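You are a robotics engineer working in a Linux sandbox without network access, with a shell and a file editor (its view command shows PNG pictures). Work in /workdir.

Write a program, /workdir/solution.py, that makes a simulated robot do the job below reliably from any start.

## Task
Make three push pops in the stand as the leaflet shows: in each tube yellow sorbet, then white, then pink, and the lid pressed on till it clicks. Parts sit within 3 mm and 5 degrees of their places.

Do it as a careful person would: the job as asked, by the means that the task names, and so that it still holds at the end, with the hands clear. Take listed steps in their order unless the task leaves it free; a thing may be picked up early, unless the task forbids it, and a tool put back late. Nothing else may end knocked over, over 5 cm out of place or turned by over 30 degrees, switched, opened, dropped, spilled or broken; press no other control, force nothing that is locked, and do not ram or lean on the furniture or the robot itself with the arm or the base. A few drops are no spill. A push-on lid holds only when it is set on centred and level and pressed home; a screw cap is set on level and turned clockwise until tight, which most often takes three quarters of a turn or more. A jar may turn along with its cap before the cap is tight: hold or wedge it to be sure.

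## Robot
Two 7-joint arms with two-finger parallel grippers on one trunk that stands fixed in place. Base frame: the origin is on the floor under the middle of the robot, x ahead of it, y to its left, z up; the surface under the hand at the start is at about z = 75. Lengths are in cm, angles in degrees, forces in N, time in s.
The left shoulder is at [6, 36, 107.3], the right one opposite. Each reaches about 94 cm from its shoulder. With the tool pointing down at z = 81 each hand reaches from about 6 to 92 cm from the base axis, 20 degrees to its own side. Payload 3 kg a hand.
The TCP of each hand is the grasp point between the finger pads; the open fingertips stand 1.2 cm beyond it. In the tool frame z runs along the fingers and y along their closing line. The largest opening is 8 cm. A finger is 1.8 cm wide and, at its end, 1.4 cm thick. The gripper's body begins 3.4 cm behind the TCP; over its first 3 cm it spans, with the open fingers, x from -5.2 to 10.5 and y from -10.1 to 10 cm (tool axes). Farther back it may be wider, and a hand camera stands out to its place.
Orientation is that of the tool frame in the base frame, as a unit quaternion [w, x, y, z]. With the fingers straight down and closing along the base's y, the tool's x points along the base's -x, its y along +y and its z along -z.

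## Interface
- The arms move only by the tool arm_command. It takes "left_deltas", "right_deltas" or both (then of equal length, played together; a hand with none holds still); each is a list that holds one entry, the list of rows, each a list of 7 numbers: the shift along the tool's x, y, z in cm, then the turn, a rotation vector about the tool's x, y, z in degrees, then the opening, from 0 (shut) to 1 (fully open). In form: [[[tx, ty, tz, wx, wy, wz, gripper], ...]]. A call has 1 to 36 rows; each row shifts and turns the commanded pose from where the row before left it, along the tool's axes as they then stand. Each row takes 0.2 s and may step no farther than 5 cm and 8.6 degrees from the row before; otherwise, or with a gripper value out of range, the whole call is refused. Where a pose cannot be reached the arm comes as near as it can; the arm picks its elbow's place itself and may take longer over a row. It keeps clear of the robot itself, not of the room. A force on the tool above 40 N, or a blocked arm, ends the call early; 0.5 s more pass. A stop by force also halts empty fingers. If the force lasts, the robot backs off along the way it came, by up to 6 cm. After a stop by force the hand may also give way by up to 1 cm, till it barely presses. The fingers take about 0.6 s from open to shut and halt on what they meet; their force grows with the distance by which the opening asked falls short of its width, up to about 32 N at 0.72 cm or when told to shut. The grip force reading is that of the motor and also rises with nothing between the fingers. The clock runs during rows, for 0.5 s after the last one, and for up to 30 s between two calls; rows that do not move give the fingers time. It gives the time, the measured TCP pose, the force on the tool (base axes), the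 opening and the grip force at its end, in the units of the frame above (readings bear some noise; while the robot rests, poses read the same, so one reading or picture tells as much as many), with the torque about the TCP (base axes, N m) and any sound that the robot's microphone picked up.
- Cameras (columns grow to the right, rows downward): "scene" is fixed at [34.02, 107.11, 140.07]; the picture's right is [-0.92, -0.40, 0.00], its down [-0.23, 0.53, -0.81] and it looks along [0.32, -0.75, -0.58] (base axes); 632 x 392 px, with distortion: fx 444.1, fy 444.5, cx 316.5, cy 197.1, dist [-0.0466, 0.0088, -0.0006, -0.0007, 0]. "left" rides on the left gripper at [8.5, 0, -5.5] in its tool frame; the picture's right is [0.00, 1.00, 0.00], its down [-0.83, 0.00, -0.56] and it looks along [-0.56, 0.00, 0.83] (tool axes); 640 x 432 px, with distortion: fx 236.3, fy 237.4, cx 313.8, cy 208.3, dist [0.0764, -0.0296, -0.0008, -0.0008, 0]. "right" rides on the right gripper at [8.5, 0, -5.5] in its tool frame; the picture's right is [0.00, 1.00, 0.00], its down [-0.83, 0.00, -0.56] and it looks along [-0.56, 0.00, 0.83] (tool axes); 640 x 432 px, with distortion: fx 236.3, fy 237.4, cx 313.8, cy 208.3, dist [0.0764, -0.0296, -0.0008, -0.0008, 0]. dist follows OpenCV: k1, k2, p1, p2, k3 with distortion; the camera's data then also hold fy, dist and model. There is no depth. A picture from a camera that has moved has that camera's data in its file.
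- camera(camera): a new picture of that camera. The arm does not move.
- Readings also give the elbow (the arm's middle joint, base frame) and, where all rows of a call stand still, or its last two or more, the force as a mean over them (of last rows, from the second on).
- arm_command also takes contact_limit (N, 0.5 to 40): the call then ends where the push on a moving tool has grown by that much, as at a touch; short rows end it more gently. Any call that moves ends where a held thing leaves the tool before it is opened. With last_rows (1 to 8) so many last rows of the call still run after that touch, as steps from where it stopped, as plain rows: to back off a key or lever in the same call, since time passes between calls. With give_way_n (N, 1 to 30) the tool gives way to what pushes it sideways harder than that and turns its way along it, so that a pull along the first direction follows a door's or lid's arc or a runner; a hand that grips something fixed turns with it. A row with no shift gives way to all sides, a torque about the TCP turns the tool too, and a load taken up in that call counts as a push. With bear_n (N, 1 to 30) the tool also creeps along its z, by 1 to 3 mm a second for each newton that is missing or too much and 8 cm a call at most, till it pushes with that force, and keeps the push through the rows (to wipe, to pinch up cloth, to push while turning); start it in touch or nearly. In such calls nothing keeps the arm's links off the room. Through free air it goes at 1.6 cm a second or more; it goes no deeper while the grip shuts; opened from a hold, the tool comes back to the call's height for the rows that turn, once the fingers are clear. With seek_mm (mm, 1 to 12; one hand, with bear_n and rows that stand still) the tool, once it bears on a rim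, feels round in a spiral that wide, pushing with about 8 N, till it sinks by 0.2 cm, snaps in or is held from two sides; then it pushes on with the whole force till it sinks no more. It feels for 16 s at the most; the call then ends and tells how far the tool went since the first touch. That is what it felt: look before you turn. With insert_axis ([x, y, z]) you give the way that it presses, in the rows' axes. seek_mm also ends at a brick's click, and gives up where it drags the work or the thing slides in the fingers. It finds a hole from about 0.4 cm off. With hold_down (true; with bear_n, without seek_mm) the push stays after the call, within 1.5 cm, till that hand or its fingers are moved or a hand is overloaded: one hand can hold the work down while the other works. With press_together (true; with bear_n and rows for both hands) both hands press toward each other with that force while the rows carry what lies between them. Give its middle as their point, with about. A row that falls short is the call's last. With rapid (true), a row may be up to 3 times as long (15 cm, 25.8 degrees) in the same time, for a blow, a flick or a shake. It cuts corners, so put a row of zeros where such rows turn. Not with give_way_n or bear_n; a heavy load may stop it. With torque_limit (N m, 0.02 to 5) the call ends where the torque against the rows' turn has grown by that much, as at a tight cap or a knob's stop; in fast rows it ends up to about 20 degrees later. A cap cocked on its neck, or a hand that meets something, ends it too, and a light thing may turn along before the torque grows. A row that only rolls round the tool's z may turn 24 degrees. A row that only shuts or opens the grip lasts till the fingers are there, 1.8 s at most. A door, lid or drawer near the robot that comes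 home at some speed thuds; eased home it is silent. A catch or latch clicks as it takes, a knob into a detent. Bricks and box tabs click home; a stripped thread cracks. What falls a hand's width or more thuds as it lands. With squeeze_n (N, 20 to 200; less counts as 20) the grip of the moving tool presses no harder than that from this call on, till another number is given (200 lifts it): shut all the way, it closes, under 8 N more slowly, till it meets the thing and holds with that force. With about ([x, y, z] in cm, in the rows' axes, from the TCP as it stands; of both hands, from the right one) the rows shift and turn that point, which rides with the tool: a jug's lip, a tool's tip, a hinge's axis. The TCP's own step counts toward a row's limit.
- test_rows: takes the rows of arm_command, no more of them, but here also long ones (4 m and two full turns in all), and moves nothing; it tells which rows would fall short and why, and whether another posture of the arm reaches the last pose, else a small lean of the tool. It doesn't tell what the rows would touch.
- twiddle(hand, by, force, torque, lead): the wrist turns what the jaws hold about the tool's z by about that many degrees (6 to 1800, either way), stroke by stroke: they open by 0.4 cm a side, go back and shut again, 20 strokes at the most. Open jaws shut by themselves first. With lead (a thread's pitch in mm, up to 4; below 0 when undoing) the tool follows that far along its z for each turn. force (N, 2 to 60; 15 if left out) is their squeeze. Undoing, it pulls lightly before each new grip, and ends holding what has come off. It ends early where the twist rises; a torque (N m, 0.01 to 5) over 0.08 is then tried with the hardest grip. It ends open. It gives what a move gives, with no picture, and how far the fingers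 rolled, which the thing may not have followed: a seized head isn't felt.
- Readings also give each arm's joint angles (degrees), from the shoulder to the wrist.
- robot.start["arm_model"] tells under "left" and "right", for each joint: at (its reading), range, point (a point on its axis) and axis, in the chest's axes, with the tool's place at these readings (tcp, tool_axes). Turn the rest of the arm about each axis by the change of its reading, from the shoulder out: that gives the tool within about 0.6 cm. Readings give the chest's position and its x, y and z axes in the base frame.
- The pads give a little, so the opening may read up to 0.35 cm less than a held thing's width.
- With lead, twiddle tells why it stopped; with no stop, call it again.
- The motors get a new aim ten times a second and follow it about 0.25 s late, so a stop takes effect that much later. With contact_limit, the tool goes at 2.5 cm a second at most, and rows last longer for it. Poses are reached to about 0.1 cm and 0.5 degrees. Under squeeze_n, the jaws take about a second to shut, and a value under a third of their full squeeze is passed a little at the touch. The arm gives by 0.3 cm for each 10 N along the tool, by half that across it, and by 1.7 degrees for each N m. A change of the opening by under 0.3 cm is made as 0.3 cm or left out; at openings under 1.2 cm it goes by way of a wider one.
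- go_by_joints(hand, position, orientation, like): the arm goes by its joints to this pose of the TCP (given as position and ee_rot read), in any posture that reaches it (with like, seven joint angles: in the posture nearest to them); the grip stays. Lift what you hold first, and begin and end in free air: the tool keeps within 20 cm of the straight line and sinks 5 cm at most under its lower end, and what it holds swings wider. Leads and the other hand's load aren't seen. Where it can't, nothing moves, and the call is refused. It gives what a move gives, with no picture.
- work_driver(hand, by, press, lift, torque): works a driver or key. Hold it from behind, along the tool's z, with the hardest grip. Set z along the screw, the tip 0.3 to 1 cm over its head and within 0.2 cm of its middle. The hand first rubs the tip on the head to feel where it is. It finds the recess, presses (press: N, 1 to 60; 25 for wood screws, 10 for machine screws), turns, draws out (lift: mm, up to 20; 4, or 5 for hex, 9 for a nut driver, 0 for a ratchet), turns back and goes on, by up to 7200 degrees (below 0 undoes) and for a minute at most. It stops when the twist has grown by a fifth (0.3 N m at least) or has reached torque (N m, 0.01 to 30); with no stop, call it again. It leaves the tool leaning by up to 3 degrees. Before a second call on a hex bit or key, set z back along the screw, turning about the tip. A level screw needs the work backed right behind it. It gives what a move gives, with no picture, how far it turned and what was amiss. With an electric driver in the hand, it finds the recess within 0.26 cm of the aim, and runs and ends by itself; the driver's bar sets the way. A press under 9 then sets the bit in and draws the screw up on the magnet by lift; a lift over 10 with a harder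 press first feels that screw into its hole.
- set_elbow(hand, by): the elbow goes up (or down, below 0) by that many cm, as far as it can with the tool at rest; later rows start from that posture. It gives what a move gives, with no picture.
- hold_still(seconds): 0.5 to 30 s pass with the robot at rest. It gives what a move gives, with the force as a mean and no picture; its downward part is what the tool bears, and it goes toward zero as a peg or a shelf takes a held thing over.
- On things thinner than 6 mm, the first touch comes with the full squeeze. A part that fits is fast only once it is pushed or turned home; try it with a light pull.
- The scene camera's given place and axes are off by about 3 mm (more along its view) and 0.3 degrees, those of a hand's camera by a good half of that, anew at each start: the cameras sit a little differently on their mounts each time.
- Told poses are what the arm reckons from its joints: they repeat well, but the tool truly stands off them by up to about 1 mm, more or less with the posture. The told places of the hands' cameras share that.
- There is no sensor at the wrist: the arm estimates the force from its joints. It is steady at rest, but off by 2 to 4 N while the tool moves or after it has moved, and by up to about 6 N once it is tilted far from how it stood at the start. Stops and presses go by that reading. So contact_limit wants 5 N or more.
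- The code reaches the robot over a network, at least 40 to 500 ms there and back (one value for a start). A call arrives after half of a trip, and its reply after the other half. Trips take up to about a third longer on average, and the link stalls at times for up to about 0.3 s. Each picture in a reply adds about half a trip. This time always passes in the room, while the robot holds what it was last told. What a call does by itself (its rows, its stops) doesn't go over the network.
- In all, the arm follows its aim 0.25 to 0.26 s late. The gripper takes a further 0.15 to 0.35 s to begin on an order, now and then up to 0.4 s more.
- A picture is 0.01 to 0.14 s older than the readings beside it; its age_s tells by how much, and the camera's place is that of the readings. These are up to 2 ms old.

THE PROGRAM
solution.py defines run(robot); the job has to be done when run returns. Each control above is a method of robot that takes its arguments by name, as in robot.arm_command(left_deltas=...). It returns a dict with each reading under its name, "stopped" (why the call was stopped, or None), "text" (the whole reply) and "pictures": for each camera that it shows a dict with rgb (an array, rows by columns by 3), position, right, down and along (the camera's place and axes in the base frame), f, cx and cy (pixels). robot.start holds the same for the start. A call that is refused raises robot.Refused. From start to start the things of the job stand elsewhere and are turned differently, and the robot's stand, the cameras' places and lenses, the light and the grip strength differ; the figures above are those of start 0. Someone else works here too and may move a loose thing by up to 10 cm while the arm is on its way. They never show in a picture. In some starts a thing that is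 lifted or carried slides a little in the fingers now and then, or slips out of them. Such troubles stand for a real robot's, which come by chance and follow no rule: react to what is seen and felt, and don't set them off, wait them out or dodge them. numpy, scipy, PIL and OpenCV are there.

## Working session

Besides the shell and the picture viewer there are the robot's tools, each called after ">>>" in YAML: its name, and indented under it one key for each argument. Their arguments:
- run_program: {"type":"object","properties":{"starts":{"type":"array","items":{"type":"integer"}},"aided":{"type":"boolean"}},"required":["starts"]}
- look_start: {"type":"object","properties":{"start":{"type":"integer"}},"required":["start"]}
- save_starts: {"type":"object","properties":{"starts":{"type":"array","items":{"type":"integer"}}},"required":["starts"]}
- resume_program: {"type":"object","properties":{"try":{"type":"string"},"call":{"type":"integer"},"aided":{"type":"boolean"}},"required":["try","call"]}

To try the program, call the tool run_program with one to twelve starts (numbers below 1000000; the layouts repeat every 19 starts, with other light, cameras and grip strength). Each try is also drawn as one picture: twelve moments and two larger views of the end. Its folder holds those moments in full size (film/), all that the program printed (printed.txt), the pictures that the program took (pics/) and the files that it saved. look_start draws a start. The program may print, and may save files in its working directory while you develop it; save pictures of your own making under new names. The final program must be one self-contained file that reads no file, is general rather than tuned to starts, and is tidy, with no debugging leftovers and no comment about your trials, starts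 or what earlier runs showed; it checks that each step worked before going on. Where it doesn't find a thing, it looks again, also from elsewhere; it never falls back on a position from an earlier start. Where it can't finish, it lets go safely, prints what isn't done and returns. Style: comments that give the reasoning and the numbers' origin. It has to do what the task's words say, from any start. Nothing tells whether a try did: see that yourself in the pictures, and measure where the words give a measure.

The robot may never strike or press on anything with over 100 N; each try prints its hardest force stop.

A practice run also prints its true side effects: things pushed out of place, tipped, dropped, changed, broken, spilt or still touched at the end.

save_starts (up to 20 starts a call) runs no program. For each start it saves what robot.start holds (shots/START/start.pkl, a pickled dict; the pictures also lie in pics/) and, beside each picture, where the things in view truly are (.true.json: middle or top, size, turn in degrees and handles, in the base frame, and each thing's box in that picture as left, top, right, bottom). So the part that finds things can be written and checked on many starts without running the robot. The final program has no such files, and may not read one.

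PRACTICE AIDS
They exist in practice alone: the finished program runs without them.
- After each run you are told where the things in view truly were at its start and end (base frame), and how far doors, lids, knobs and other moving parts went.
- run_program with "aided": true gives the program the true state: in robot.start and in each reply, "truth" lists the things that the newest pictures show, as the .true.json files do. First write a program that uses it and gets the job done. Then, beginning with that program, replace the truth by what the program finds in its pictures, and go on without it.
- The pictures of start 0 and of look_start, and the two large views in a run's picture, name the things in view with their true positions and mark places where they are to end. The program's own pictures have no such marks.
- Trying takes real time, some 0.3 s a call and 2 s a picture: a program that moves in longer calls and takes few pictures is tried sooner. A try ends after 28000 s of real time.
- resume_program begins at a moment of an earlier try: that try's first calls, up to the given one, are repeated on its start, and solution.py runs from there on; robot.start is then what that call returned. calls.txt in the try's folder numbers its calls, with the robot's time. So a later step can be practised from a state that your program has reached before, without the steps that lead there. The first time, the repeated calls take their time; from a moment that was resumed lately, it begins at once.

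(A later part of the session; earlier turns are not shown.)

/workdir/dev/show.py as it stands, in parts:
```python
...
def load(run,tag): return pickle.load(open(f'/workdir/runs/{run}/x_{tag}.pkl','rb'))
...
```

View /workdir/view/map.png

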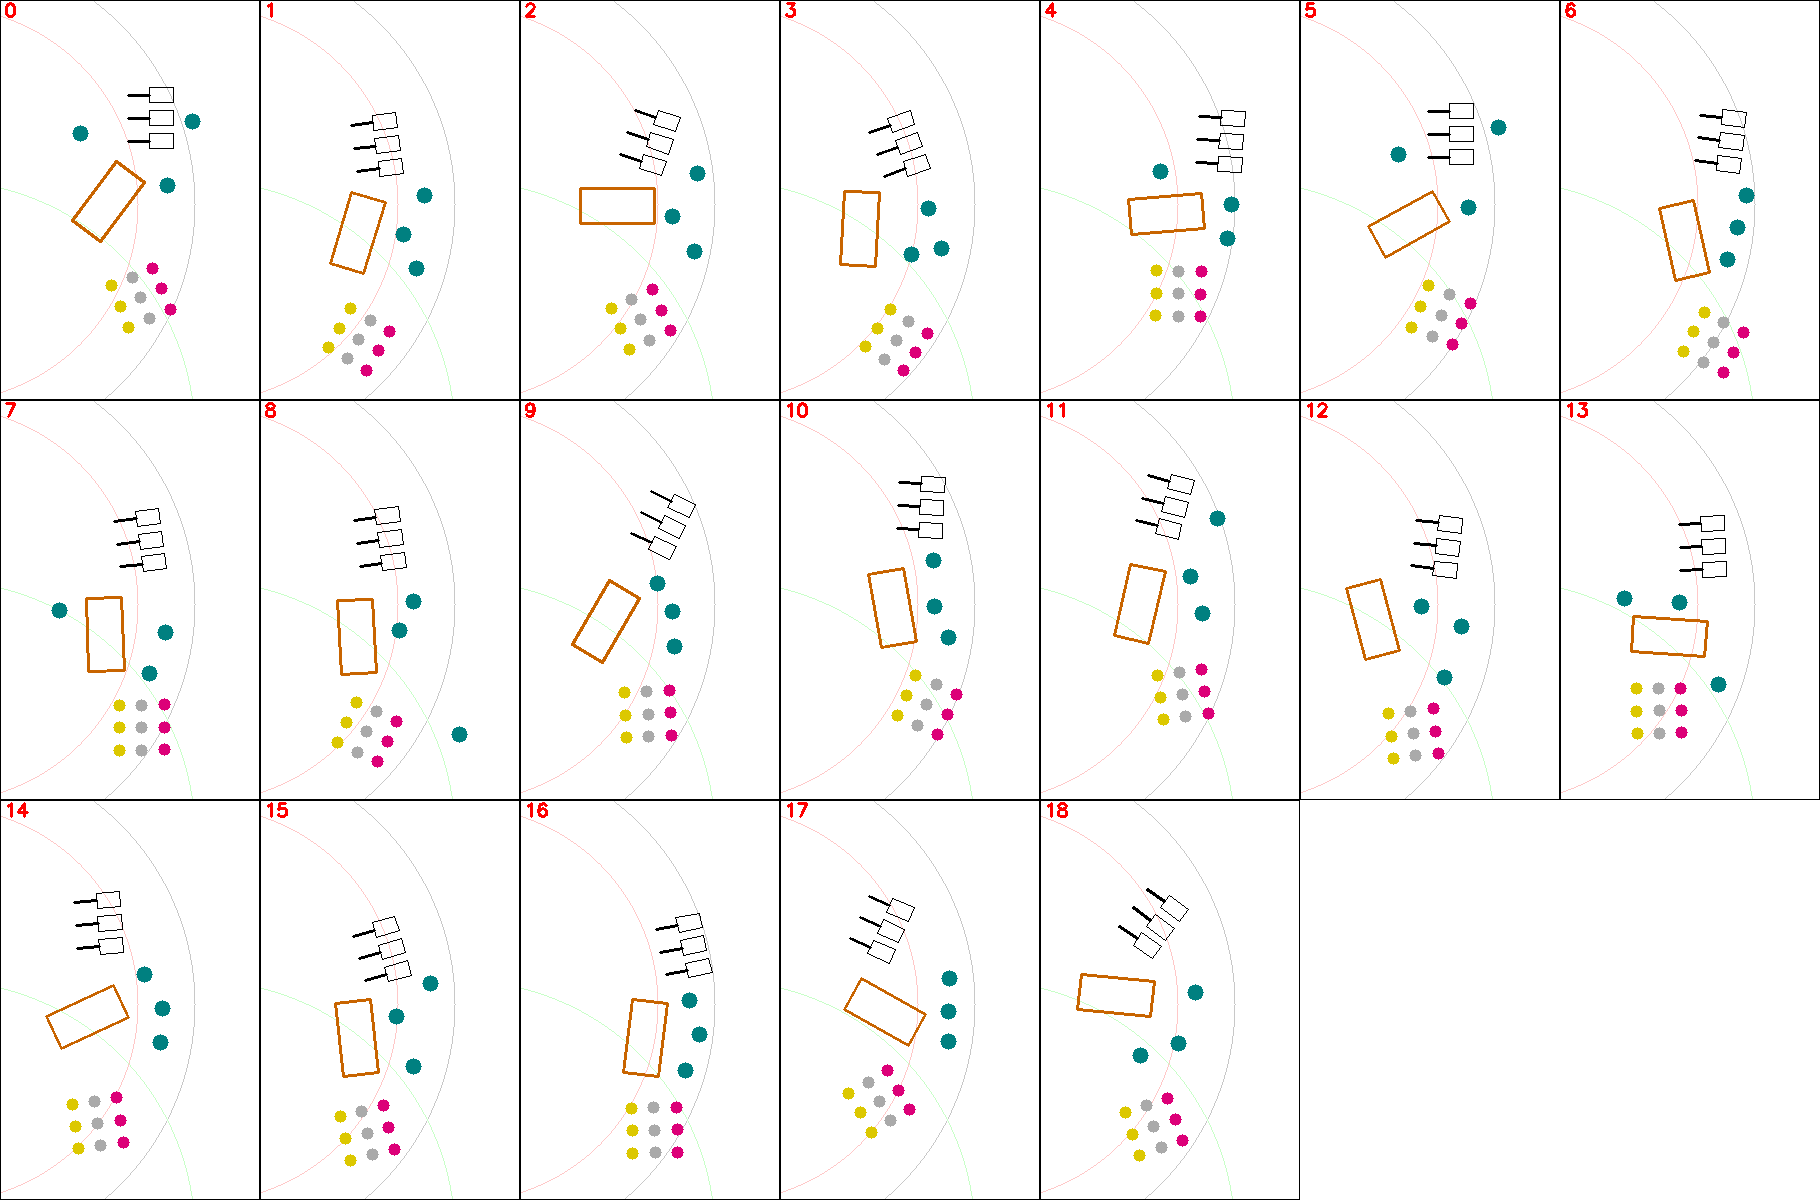

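```bash
cd /workdir && cat dev/e1.py dev/e2.py dev/e3.py dev/e4.py; cat dev/show.py; python3 - <<'E'
import pickle
s=pickle.load(open('shots/0/start.pkl','rb'))
print({k:(v if k not in('pictures','text') else '...') for k,v in s.items()})
print({k:(v if k!='rgb' else v.shape) for k,v in s['pictures']['left'].items()})
E
```

```text
def run(robot):
    x=X(robot); L='left'; Rr='right'
    x.move(L,[62,63,92],ori(0)); print(x.last['text']); print(list(x.last))
    x.pic(L,'tubesA')
    r=robot.camera(camera='left'); print(r['text']); print(list(r))
    x.move(L,[74,63,84.5],ori(0)); x.pic(L,'tubesB')
    x.move(L,[66,63,90],ori(0,-25)); x.pic(L,'tubesC')
    x.move(L,[66,52,90],ori(80,0)); x.pic(L,'tubesD')
    x.move(L,[58.9,37,90],ori(-37,0)); x.pic(L,'standA')
    x.move(L,[52,37,92],ori(-37,-30)); x.pic(L,'standB')
    x.move(L,[50,44,92],ori(-37,25)); x.pic(L,'standC')
    x.move(L,[50,58.2,90],ori(0)); x.move(L,[50,58.2,80],ori(0)); x.pic(L,'lidA')
    x.move(L,[50,58.2,100],ori(0));
    x.move(L,[66,35,100],ori(0,30)); x.pic(L,'leaflet')
    x.move(Rr,[48,-20,103],ori(0))
    x.move(L,[64,7,88],ori(-25)); x.pic(L,'trayA')
    x.move(L,[60,10.7,81],ori(-25)); x.pic(L,'trayB')
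    x.move(L,[55,20,105],ori(0)); x.pic('scene','s1')
    x.move(Rr,[52,-8,108],ori(90,50)); x.pic(Rr,'handA')
    x.move(L,[55,20,105],ori(-90)); x.pic(Rr,'handB')
    x.grip(L,0.); x.pic(Rr,'handC'); x.pic(L,'shut')
    for i in range(4):
        x.cmd(L,[[0,0,0,0,0,0,0]]); print(x.last['left_position'],x.last['left_ee_rot'],x.last['time'])
    for i in range(4):
        x.cmd(L,[[0.02,0,0,0,0,0,0]]); print(x.last['left_position'],x.last['left_ee_rot'],x.last['time'])
    print(robot.test_rows(left_deltas=[[[0,-50,0,0,0,0,0]]])['text'])
    print(robot.test_rows(left_deltas=[[[0,50,0,0,0,0,0]]]))
def run(robot):
    x=X(robot); L='left'
    x.move('right',[45,-25,105],ori(0))
    A=48
    x.move(L,[75.5,55.8,86],ori(0),g=6.0/8); x.pic(L,'t0')
    x.move(L,[75.5,55.8,78.0],ori(0),step=1.5,contact_limit=12)
    x.grip(L,0.); x.pic(L,'t1'); x.near('tube',[72,55.8,78])
    x.move(L,[75.5,55.8,88],ori(0)); x.pic(L,'t2'); x.near('tube',[72,55.8,88])
    x.move(L,[50,70,88],ori(0))
    x.move(L,[50,70,77.45],ori(0),step=1.5,contact_limit=8)
    x.grip(L,5.6/8); x.pic(L,'t3'); x.near('tube',[47,70,78])
    x.move(L,[51.9,70,77.4],ori(0,-A)); x.pic(L,'t4'); x.near('tube',[47,70,78])
    x.grip(L,0.); x.pic(L,'t5'); x.near('tube',[47,70,78])
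    x.move(L,[51.9,70,100],ori(0,-A)); x.pic(L,'t6')
    u=np.array([np.cos(np.radians(53)),np.sin(np.radians(53)),0]); c=np.array([58.9,37.0,82.8])
    h=c-7.4*u; Z=np.array([0,0,1.])
    x.move(L,[55,55,102],ori(-45,0))
    R=ori(-90,90-A)
    x.move(L,h+Z*(12.4+4),R); x.pic(L,'t7'); x.pic('scene','t7s'); x.near('tube',h+Z*10)
    x.move(L,h+Z*(12.4+0.7),R); x.pic(L,'t8'); x.near('tube',h+Z*10)
    x.move(L,h+Z*(12.4-2),R,step=0.5,contact_limit=8); x.pic(L,'t9')
    x.move(L,h+Z*(12.4-7.0),R,step=0.5,contact_limit=8); x.pic(L,'t10'); x.near('tube',h)
    x.grip(L,6./8); x.pic(L,'t11'); x.near('tube',h)
    x.move(L,h+Z*14,R); x.pic(L,'t12'); x.near('tube',h)
    x.move(L,h+Z*16,ori(-23)); x.pic(L,'t13')
    P=[[59.9,10.7],[66.3,13.4],[72.8,16.1]]
    for i,p in enumerate(P):
        Rr=ori(-23+45)
        x.move(L,[*p,98],Rr,g=5.8/8)
        x.move(L,[*p,82],Rr); x.pic(L,'r%d_0'%i)
        x.move(L,[*p,77.55],Rr,step=1,contact_limit=10)
        x.grip(L,[0,3.9/8,4.1/8][i]); x.pic(L,'r%d_1'%i)
        x.move(L,[*p,98],Rr); x.pic(L,'r%d_2'%i); x.near('sorbet',[*p,98])
        x.move(L,h+Z*14,Rr); x.pic(L,'r%d_3'%i); x.near('sorbet',h+Z*13)
        x.move(L,h+Z*(7.2+2.7),Rr); x.pic(L,'r%d_4'%i)
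        x.move(L,h+Z*(7.2+1.35),Rr,step=.3,contact_limit=6); x.pic(L,'r%d_5'%i)
        x.grip(L,5.4/8); x.pic(L,'r%d_6'%i)
        x.move(L,h+Z*15,Rr); x.pic(L,'r%d_7'%i); x.near('sorbet',h+Z*(1.5+2.2*i))
    p=[50,58.2]; Rr=ori(0)
    x.move(L,[*p,98],Rr,g=7.2/8)
    x.move(L,[*p,82],Rr)
    x.move(L,[*p,76.4],Rr,step=1,contact_limit=10)
    x.grip(L,0); x.pic(L,'l1')
    x.move(L,[*p,98],Rr); x.pic(L,'l2'); x.near('lid',[*p,98])
    x.move(L,h+Z*(7.2+3),Rr); x.pic(L,'l3')
    x.move(L,h+Z*(7.2-0.5),Rr,step=.2,contact_limit=6); x.pic(L,'l4'); x.near('lid',h+Z*7)
    for k in range(3):
        x.cmd(L,[[0,0,0,0,0,0,0]]*8,bear_n=10*(k+1)); print(x.brief(L),x.last['left_position']); x.pic(L,'l5_%d'%k); x.near('lid',h+Z*7)
    x.grip(L,7/8); x.move(L,h+Z*16,Rr); x.pic(L,'l6'); x.near('lid',h+Z*7); x.near('tube',h)
    x.move(L,h+Z*20+[-5,10,0],Rr); x.pic('scene','end')
    print('done')
def run(robot):
    x=X(robot); L='left'; Z=np.array([0,0,1.]); h=np.array([54.4,31.0,82.8])
    x.g[L]=7.2/8
    p=[77.2,41.9]; Rr=ori(0)
    x.move(L,[*p,98],Rr)
    x.move(L,[*p,82],Rr); x.pic(L,'l0'); p=x.near('lid',[*p,76])['centre'][:2]
    x.move(L,[*p,82],Rr)
    x.move(L,[*p,76.5],Rr,step=1,contact_limit=10)
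    x.grip(L,0); x.pic(L,'l1')
    x.move(L,[*p,98],Rr); x.pic(L,'l2'); x.near('lid',[*p,98])
    Rr=ori(53)
    x.move(L,h+Z*15,Rr)
    x.move(L,h+Z*(7.4+3),Rr); x.pic(L,'l3'); x.near('lid',h+Z*9)
    x.move(L,h+Z*(7.4-0.5),Rr,step=.2,contact_limit=6); x.pic(L,'l4'); x.near('lid',h+Z*7)
    for k in range(4):
        x.cmd(L,[[0,0,0,0,0,0,0]]*8,bear_n=[8,15,22,30][k]); print(x.brief(L),x.last['left_position']); x.pic(L,'l5_%d'%k); x.near('lid',h+Z*7)
    x.grip(L,7/8); x.move(L,h+Z*16,Rr); x.pic(L,'l6'); x.near('lid',h+Z*7); x.near('tube',h)
    Rr=ori(22)
    P=[[62.6,4.3],[69.0,7.0],[75.5,9.7],[65.2,-2.2],[71.7,0.5],[78.2,3.2]]
    W=[[4.25,4.2,4.15,4.1,4.1,4.1,4.05,4.05],[4.2,4.15,4.1,4.1,4.05,4.05,4.0,4.0],[4.2,4.15,4.1,4.1,4.0,4.0,3.9,3.9],[4.1,3.8],[4.1,3.7],[4.1,3.6]]
    x.move(L,[*P[0],98],Rr,g=5.6/8)
    for p,ws in zip(P,W):
        x.move(L,[*p,81],Rr)
        x.move(L,[*p,77.55],Rr)
        print('round',p)
        for w in ws:
            x.g[L]=w/8; x.cmd(L,[[0,0,0,0,0,0,w/8]]); a=(x.last['left_gripper_width'],x.last['left_grip_force'])
            r=robot.hold_still(seconds=1); b=(r['left_gripper_width'],r['left_grip_force'])
            x.g[L]=4.8/8; x.cmd(L,[[0,0,0,0,0,0,4.8/8]]); print('  ',w,a,b,x.last['left_gripper_width'])
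        x.grip(L,5.6/8); x.move(L,[*p,81],Rr)
    x.move(L,[66,7,86],Rr); x.pic(L,'tray')
    print('done')
def run(robot):
    x=X(robot); L='left'; Z=np.array([0,0,1.]); h=np.array([54.4,31.0,82.8])
    x.g[L]=7.4/8
    p=[50.0,58.2]; Rr=ori(0)
    for k in range(3):
        x.move(L,[*p,98],Rr)
        for z in (82,):
            x.move(L,[*p,z],Rr); x.pic(L,'l0_%d_%d'%(k,z)); q=x.near('lid',[*p,76])['centre'][:2]
        if np.hypot(q[0]-p[0],q[1]-p[1])<.1:
            x.move(L,[*p,76.5],Rr,step=1,contact_limit=10); x.pic(L,'l0b'); q=x.near('lid',[*p,76])['centre'][:2]
        if np.hypot(q[0]-p[0],q[1]-p[1])<.1: break
        x.move(L,[*p,85],Rr); p=q
    x.grip(L,0); x.pic(L,'l1')
    if x.last['left_gripper_width']<4: return
    x.move(L,[*p,98],Rr); x.pic(L,'l2'); x.near('lid',[*p,98])
    Rr=ori(53)
    x.move(L,h+Z*15,Rr)
    x.move(L,h+Z*(7.4+3),Rr); x.pic(L,'l3'); x.near('lid',h+Z*9)
    x.move(L,h+Z*(7.4-0.5),Rr,step=.2,contact_limit=6); x.pic(L,'l4'); x.near('lid',h+Z*7)
    for k in range(4):
        x.cmd(L,[[0,0,0,0,0,0,0]]*8,bear_n=[8,15,22,30][k]); print(x.brief(L),x.last['left_position']); x.pic(L,'l5_%d'%k); x.near('lid',h+Z*7)
    x.grip(L,7/8); x.move(L,h+Z*16,Rr); x.pic(L,'l6'); x.near('lid',h+Z*7); x.near('tube',h)
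    Rr=ori(22)
    P=[[62.6,4.3],[69.0,7.0],[75.5,9.7],[65.2,-2.2],[78.2,3.2]]
    W=[[4.1]*3+[4.0]*4+[3.9]*3,[4.1]*3+[4.05]*3+[4.0]*3,[4.0]*4+[3.95]*4,[4.0,3.8,4.0,3.7,4.0],[4.0,3.6,4.0,3.5,4.0]]
    x.move(L,[*P[0],98],Rr,g=5.6/8)
    for p,ws in zip(P,W):
        x.move(L,[*p,81],Rr)
        x.move(L,[*p,77.55],Rr)
        o=[]
        for w in ws:
            x.g[L]=w/8; x.cmd(L,[[0,0,0,0,0,0,w/8]]); a=(x.last['left_gripper_width'],x.last['left_grip_force'])
            x.cmd(L,[[0,0,0,0,0,0,w/8]]*2); b=(x.last['left_gripper_width'],x.last['left_grip_force'])
            x.g[L]=5.6/8; x.cmd(L,[[0,0,0,0,0,0,5.6/8]]); o.append('%s: %s %s %s'%(w,a,b,x.last['left_gripper_width']))
        print('round',p,*o,sep='\n   ')
        x.move(L,[*p,81],Rr)
    x.move(L,[66,7,86],Rr); x.pic(L,'tray')
    print('\n'*3,'.'*1500)
import sys,pickle,cv2,numpy as np
def load(run,tag): return pickle.load(open(f'/workdir/runs/{run}/x_{tag}.pkl','rb'))
def sheet(ims,out,cols=2,scale=1):
    h=max(i.shape[0] for i in ims); w=max(i.shape[1] for i in ims)
    ims=[cv2.copyMakeBorder(i,0,h-i.shape[0],0,w-i.shape[1],0) for i in ims]
    while len(ims)%cols: ims.append(ims[0]*0)
    S=np.vstack([np.hstack(ims[i:i+cols]) for i in range(0,len(ims),cols)])
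    if scale!=1: S=cv2.resize(S,None,fx=scale,fy=scale,interpolation=cv2.INTER_CUBIC)
    cv2.imwrite('/workdir/view/'+out+'.png',S)
if __name__=='__main__':
    ims=[]
    for t in sys.argv[3:]:
        im=load(sys.argv[1],t)['pic']['rgb'][:,:,::-1].copy(); cv2.putText(im,t,(5,20),0,0.6,(0,0,255),2); ims.append(im)
    sheet(ims,sys.argv[2])
{'stopped': None, 'text': '...', 'time': 0.0, 'left_position': [41.62, 40.47, 107.41], 'left_ee_rot': [0.0, 0.0, 1.0, 0.0], 'left_ft_force': [0.0, 0.0, 0.0], 'left_moment': [0.0, 0.0, 0.0], 'left_gripper_width': 8.01, 'left_grip_force': 0.0, 'left_joint angles': [-8.0, -34.2, 0.8, 151.0, 0.5, 63.1, -7.6], 'left_elbow': [-4.81, 34.39, 138.1], 'right_position': [48.5, -0.55, 102.7], 'right_ee_rot': [0.0, 0.0, 1.0, 0.0], 'right_ft_force': [0.0, 0.0, 0.0], 'right_moment': [0.0, 0.0, 0.0], 'right_gripper_width': 8.01, 'right_grip_force': 0.1, 'right_joint angles': [34.8, 3.6, 5.1, 120.9, -0.4, 55.5, 40.1], 'right_elbow': [13.9, -29.58, 138.3], 'chest position': [-0.01, 0.0, 107.29], 'chest axes': [[1.0, 0.0, 0.0], [0.0, 1.0, 0.0], [0.0, 0.0, 1.0]], 'pictures': '...', 'arm_model': {'left': {'at': [-8.01, -34.17, 0.81, 151.02, 0.52, 63.12, -7.61], 'range': [[-164.0, 164.0], [-99.0, 99.0], [-164.0, 164.0], [6.0, 174.0], [-164.0, 164.0], [-33.0, 179.0], [-209.0, 119.0]], 'point': [[6.0, 36.0, 0.0], [6.0, 36.0, 0.0], [-11.57, 33.53, 26.15], [-4.8, 34.36, 30.78], [32.87, 39.29, 20.79], [32.87, 39.29, 20.79], [41.59, 40.45, 10.1]], 'axis': [[0.0, 0.0, -1.0], [-0.1393, 0.9903, 0.0], [0.5561, 0.0782, -0.8274], [-0.1277, 0.9918, 0.0079], [-0.8844, -0.1175, 0.4517], [-0.1318, 0.9913, -0.0001], [-0.0004, 0.0001, 1.0]], 'slides': [False, False, False, False, False, False, False], 'tcp': [41.6, 40.45, 0.1], 'tool_axes': [[-1.0, 0.0006, -0.0004], [0.0006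, 1.0, -0.0001], [0.0004, -0.0001, -1.0]]}, 'right': {'at': [34.76, 3.6, 5.14, 120.87, -0.39, 55.54, 40.11], 'range': [[-164.0, 164.0], [-99.0, 99.0], [-164.0, 164.0], [6.0, 174.0], [-164.0, 164.0], [-33.0, 179.0], [-209.0, 119.0]], 'point': [[6.0, -36.0, 0.0], [6.0, -36.0, 0.0], [7.63, -34.87, 31.54], [13.95, -29.59, 31.02], [41.77, -6.22, 16.1], [41.77, -6.22, 16.1], [48.5, -0.55, 5.4]], 'axis': [[0.0, 0.0, 1.0], [-0.5701, 0.8216, 0.0], [0.0516, 0.0358, 0.998], [-0.6413, 0.7673, 0.0056], [0.6307, 0.5312, -0.5658], [-0.6442, 0.7648, 0.0], [0.0001, 0.0, -1.0]], 'slides': [False, False, False, False, False, False, False], 'tcp': [48.5, -0.55, -4.6], 'tool_axes': [[-1.0, 0.0001, -0.0001], [0.0001, 1.0, 0.0], [0.0001, 0.0, -1.0]]}}}
{'position': array([ 33.14,  40.48, 112.89]), 'right': array([ 6.e-04,  1.e+00, -1.e-03]), 'down': array([0.8265, 0.    , 0.5629]), 'along': array([ 0.5629, -0.0011, -0.8265]), 'f': 236.3, 'cx': 313.8, 'cy': 208.3, 'fy': 237.4, 'dist': array([ 0.0764, -0.0296, -0.0008, -0.0008,  0.    ]), 'model': 'radial', 'age_s': 0.033, 'rgb': (432, 640, 3)}
```

```bash
cd /workdir && grep -h "^move\|^grip" runs/004_start0/printed.txt | cut -c1-150 | head -42; df -h . | tail -1; ls runs/004_start0 | head -8; ls runs/004_start0/pics | head -4; cat runs/004_start0/pics/$(ls runs/004_start0/pics | grep json | sed -n 8p) | cut -c1-600; head -5 runs/004_start0/calls.txt | cut -c1-200; grep -h TEXT runs/00[4-7]*/printed.txt | cut -c1-220 | sort | uniq -c | sort -rn | head -14
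```

```text
move right [ 45 -25 105] err [-0.05 -0.03  0.03] ang 0.16 t 2.5 F [-1.5, 0.7, -0.1] M [-0.13, -0.21, 0.01] w 8.01 gf 0.1 j [22.8, -23.8, -6.9, 146.4, 
move left [75.5 55.8 86. ] err [ 0.01 -0.06  0.  ] ang 0.11 t 6.2 F [-0.5, -0.5, 0.6] M [0.16, -0.17, 0.3] w 6.0 gf 0.1 j [-13.6, 45.0, -2.9, 83.0, 2.
move left [75.5 55.8 78. ] err [ 0.03 -0.09 -0.01] ang 0.00 t 10.4 F [-0.4, -0.8, 1.3] M [0.09, -0.27, 0.21] w 6.0 gf 0.2 j [-13.8, 53.2, -2.5, 81.2, 
grip 0.0 t 12.3 F [-0.6, -1.1, 1.6] M [0.12, -0.27, 0.17] w 4.65 gf 32.0 j [-13.8, 53.2, -2.5, 81.2, 2.8, 45.6, -17.4] stop None
move left [75.5 55.8 88. ] err [ 0.   -0.07 -0.02] ang 0.00 t 14.2 F [-0.1, -0.2, -0.4] M [0.01, 0.15, 0.33] w 4.68 gf 32.4 j [-13.6, 43.1, -2.8, 83.2
move left [50 70 88] err [ 0.05 -0.11 -0.04] ang 0.11 t 17.4 F [1.6, -1.1, 0.5] M [0.11, 0.17, 0.4] w 4.68 gf 31.7 j [-29.6, 17.9, -7.9, 126.2, 4.2, 3
move left [50.   70.   77.45] err [ 0.05 -0.04 -0.06] ang 0.00 t 22.3 F [-0.8, 0.3, 2.1] M [0.22, -0.17, 0.19] w 4.68 gf 31.7 j [-31.4, 31.9, -5.6, 12
grip 0.7 t 23.7 F [-0.6, 0.3, 2.1] M [0.23, -0.16, 0.19] w 5.67 gf 0.1 j [-31.4, 31.9, -5.6, 124.2, 7.2, 24.2, -42.7] stop None
move left [51.9 70.  77.4] err [ 0.06 -0.09  0.03] ang 0.16 t 26.4 F [-1.5, 0.4, -1.2] M [-0.17, -0.31, 0.33] w 5.67 gf 0.1 j [-16.8, 56.7, -16.2, 79.
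grip 0.0 t 28.6 F [-1.6, 0.1, -0.9] M [-0.15, -0.35, 0.31] w 4.71 gf 32.3 j [-16.8, 56.7, -16.2, 79.8, -9.2, 87.4, -27.1] stop None
move left [ 51.9  70.  100. ] err [ 0.06 -0.05 -0.02] ang 0.16 t 31.2 F [-0.8, 0.2, -1.0] M [0.03, -0.1, 0.26] w 4.71 gf 32.3 j [-14.2, 37.3, -19.1, 7
move left [ 55  55 102] err [ 0.01 -0.07 -0.01] ang 0.14 t 34.3 F [-0.6, 1.8, -0.3] M [-0.36, -0.27, 0.29] w 4.71 gf 31.6 j [-11.5, -0.5, -9.6, 127.0,
move left [54.45 31.09 99.2 ] err [-0.01 -0.13 -0.03] ang 0.12 t 37.0 F [-0.3, 2.1, -0.5] M [0.26, -0.49, 0.22] w 4.71 gf 32.0 j [-1.8, 0.1, -5.0, 134
move left [54.45 31.09 95.9 ] err [-0.04 -0.05 -0.06] ang 0.08 t 38.8 F [-0.2, 0.4, 0.1] M [0.43, -0.33, 0.36] w 4.71 gf 32.3 j [-1.7, 3.8, -4.8, 134.
move left [54.45 31.09 93.2 ] err [-0.04 -0.04 -0.02] ang 0.12 t 41.1 F [1.0, 0.2, 0.7] M [0.45, -0.1, 0.36] w 4.71 gf 32.1 j [-1.6, 6.9, -4.4, 134.8,
move left [54.45 31.09 88.2 ] err [-0.04 -0.08  0.41] ang 0.05 t 44.4 F [-0.7, -1.9, 1.1] M [0.5, -0.22, 0.51] w 4.71 gf 32.2 j [-1.8, 12.8, -3.6, 134
grip 0.75 t 45.9 F [-0.4, -2.1, 0.6] M [0.49, -0.21, 0.5] w 6.0 gf 0.1 j [-1.8, 12.8, -3.6, 134.5, 56.4, 54.2, -138.5] stop None
move left [54.45 31.09 96.8 ] err [-0.02 -0.   -0.04] ang 0.31 t 47.6 F [-0.3, 1.2, -1.8] M [-0.09, -0.18, 0.22] w 6.0 gf 0.1 j [-2.1, 2.6, -4.4, 134.
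move left [54.45 31.09 98.8 ] err [0.04 0.06 0.03] ang 0.39 t 51.1 F [0.0, 0.8, -1.6] M [0.03, -0.19, 0.04] w 6.0 gf 0.1 j [-1.8, -3.8, 7.6, 136.2, 0.
move left [59.9 10.7 98. ] err [ 0.01 -0.08  0.01] ang 0.40 t 53.8 F [-0.4, 0.9, -0.6] M [-0.06, -0.15, -0.05] w 5.7 gf 0.0 j [11.3, 14.3, 14.6, 114.3
move left [59.9 10.7 82. ] err [-0.01 -0.08  0.03] ang 0.01 t 55.7 F [-0.4, -0.6, 1.6] M [0.0, -0.15, 0.28] w 5.7 gf 0.1 j [14.2, 30.7, 10.8, 116.8, -
move left [59.9  10.7  77.55] err [-0.04 -0.04  0.02] ang 0.12 t 58.7 F [-1.2, 1.1, 0.4] M [-0.19, -0.21, 0.02] w 5.7 gf 0.1 j [15.4, 36.3, 9.2, 115.6
grip 0 t 60.5 F [-1.2, 0.8, -0.2] M [-0.13, -0.19, 0.02] w 3.09 gf 26.7 j [15.4, 36.3, 9.2, 115.6, -11.3, 28.9, 54.8] stop None
move left [59.9 10.7 98. ] err [-0.02  0.04 -0.04] ang 0.16 t 63.0 F [1.5, -0.8, -1.3] M [0.1, -0.07, 0.26] w 3.0 gf 28.7 j [12.7, 14.1, 13.1, 114.5, 
move left [54.45 31.09 96.8 ] err [-0.05  0.02  0.01] ang 0.23 t 65.7 F [-1.0, -0.9, -0.5] M [0.14, -0.23, 0.19] w 3.0 gf 29.1 j [1.2, -2.0, 4.6, 137.
move left [54.45 31.09 92.7 ] err [-0.07 -0.04 -0.01] ang 0.26 t 67.2 F [-1.3, -0.3, 1.2] M [0.12, -0.1, 0.24] w 3.0 gf 28.7 j [1.3, 2.6, 4.6, 139.3, 
move left [54.45 31.09 91.35] err [-0.05 -0.01  0.08] ang 0.12 t 69.3 F [-0.8, -1.3, 3.3] M [0.25, -0.06, 0.18] w 3.0 gf 28.9 j [1.3, 4.1, 4.5, 139.6,
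grip 0.675 t 71.0 F [-0.2, -1.6, 1.3] M [0.25, -0.06, 0.19] w 5.4 gf 0.0 j [1.3, 4.3, 4.5, 139.7, -0.7, 36.1, 28.4] stop None
move left [54.45 31.09 97.8 ] err [-0.02  0.02 -0.04] ang 0.16 t 72.7 F [-0.2, -2.3, -1.4] M [0.3, -0.2, 0.28] w 5.4 gf 0.1 j [1.3, -3.1, 4.5, 137.2, 
move left [66.3 13.4 98. ] err [ 0.06 -0.04  0.02] ang 0.23 t 75.4 F [0.7, 0.2, -0.5] M [0.03, 0.17, 0.13] w 5.79 gf 0.0 j [11.5, 22.1, 10.2, 102.5, -
move left [66.3 13.4 82. ] err [ 0.03 -0.04 -0.05] ang 0.12 t 77.5 F [-0.6, 0.8, 0.3] M [0.03, -0.2, 0.15] w 5.79 gf 0.1 j [11.5, 37.0, 9.6, 105.2, -9
move left [66.3  13.4  77.55] err [-0.02 -0.04  0.01] ang 0.12 t 80.3 F [-1.4, -0.7, 2.1] M [-0.01, -0.22, 0.1] w 5.79 gf 0.2 j [12.4, 42.2, 8.5, 103.
grip 0.4875 t 81.9 F [-1.4, -0.6, 2.0] M [-0.01, -0.21, 0.1] w 4.14 gf 10.1 j [12.4, 42.2, 8.5, 103.9, -10.2, 34.7, 49.1] stop None
move left [66.3 13.4 98. ] err [ 0.05 -0.04 -0.09] ang 0.12 t 84.3 F [-0.5, 0.3, -1.4] M [-0.11, -0.13, 0.27] w 4.14 gf 9.3 j [10.6, 22.1, 11.2, 102.8
move left [54.45 31.09 96.8 ] err [-0.1  -0.02 -0.01] ang 0.12 t 87.0 F [1.1, -1.3, 0.0] M [0.13, 0.09, 0.13] w 4.14 gf 9.4 j [0.3, -2.2, 5.5, 137.9, 
move left [54.45 31.09 92.7 ] err [-0.05 -0.05  0.03] ang 0.12 t 88.5 F [1.3, -0.8, 0.0] M [0.16, -0.02, 0.33] w 4.14 gf 9.1 j [0.3, 2.6, 5.5, 139.2, 
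move left [54.45 31.09 91.35] err [-0.08 -0.02  0.08] ang 0.12 t 90.8 F [-1.1, 0.1, 1.3] M [0.01, -0.29, 0.31] w 4.14 gf 10.3 j [0.3, 4.1, 5.5, 139.6,
grip 0.675 t 92.5 F [-0.8, 0.3, 1.4] M [-0.02, -0.33, 0.26] w 5.43 gf 0.1 j [0.4, 4.1, 5.5, 139.6, -0.8, 36.3, 28.5] stop None
move left [54.45 31.09 97.8 ] err [0.08 0.04 0.04] ang 0.12 t 94.3 F [0.5, -0.3, -1.0] M [0.06, -0.11, 0.14] w 5.43 gf 0.0 j [0.3, -3.0, 5.4, 137.0, 0
move left [72.8 16.1 98. ] err [ 0.04 -0.02  0.06] ang 0.26 t 96.9 F [-1.1, -0.3, -2.3] M [0.12, -0.27, 0.09] w 5.85 gf 0.0 j [9.6, 31.4, 8.6, 87.7, -
move left [72.8 16.1 82. ] err [ 0.05 -0.01 -0.04] ang 0.26 t 98.9 F [0.3, -1.4, -0.4] M [0.24, -0.14, 0.3] w 5.85 gf 0.0 j [10.8, 44.7, 6.8, 90.6, -6
move left [72.8  16.1  77.55] err [ 0.05 -0.03 -0.04] ang 0.26 t 101.8 F [1.1, 0.0, 1.6] M [-0.22, -0.01, 0.03] w 5.85 gf 0.0 j [11.3, 49.7, 6.1, 89.1
/dev/vda        252G  2.0G   80G   3% /
calls.txt
film
film.png
pics
printed.txt
solution.py
x_end.pkl
x_l1.pkl
000_left.json
000_left.png
000_right.json
000_right.png
{"position": [50.4, 69.93, 87.41], "right": [0.0003, 1.0, -0.0003], "down": [0.9705, -0.0004, -0.2412], "along": [-0.2412, -0.0003, -0.9705], "f": 236.3, "cx": 313.8, "cy": 208.3, "fy": 237.4, "dist": [0.0764, -0.0296, -0.0008, -0.0008, 0], "model": "radial", "age_s": 0.028}
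1 2.5 s arm_command
2 6.2 s arm_command
3 6.4 s camera
4 10.4 s arm_command
5 12.3 s arm_command
     45    TEXT ['stops so far: 6, the hardest at 60 N'] ['stops so far']
     17    TEXT ['stops so far: 5, the hardest at 60 N'] ['stops so far']
     17    TEXT ['stops so far: 2, the hardest at 43 N'] ['stops so far']
      4    TEXT ['stopped in row 1 (left hand): the held thing left the tool; the commanded pose is now the measured one'] []
      2    TEXT ["stopped in row 5 (left hand): the force on the tool changed by as much as was asked; the commanded pose now lies on the row's line, as far along as the tool got"] ['stopped', 'text', 'stopped in row 5 (left han
      1    TEXT ['stops so far: 6, the hardest at 60 N', 'stopped in row 3 (left hand): the force on the tool passed its limit at 46 N (the readings are from after the stop); the commanded'] ['stops so far']
      1    TEXT ['stops so far: 5, the hardest at 60 N', 'stopped in row 3 (left hand): the force on the tool passed its limit at 58 N (the readings are from after the stop); the commanded'] ['stops so far']
      1    TEXT ['stops so far: 4, the hardest at 60 N', 'stopped in row 3 (left hand): the force on the tool passed its limit at 40 N (the readings are from after the stop); the commanded'] ['stops so far']
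      1    TEXT ['stops so far: 3, the hardest at 60 N', 'stopped in row 3 (left hand): the force on the tool passed its limit at 60 N (the readings are from after the stop); the commanded'] ['stops so far']
      1    TEXT ['stops so far: 2, the hardest at 43 N', 'stopped in row 3 (left hand): the force on the tool passed its limit at 43 N (the readings are from after the stop); the commanded'] ['stops so far']
      1    TEXT ['stops so far: 1, the hardest at 43 N', 'stopped in row 4 (left hand): the force on the tool passed its limit at 43 N (the readings are from after the stop); the commanded'] ['stops so far']
      1    TEXT ['stopped in row 2 (left hand): the force on the tool passed its limit at 40 N (the readings are from after the stop); the commanded'] []
      1    TEXT ['heard: snap'] ['heard']
      1    TEXT ["stopped in row 6 (left hand): the force on the tool changed by as much as was asked; the commanded pose now lies on the row's line"] []
```

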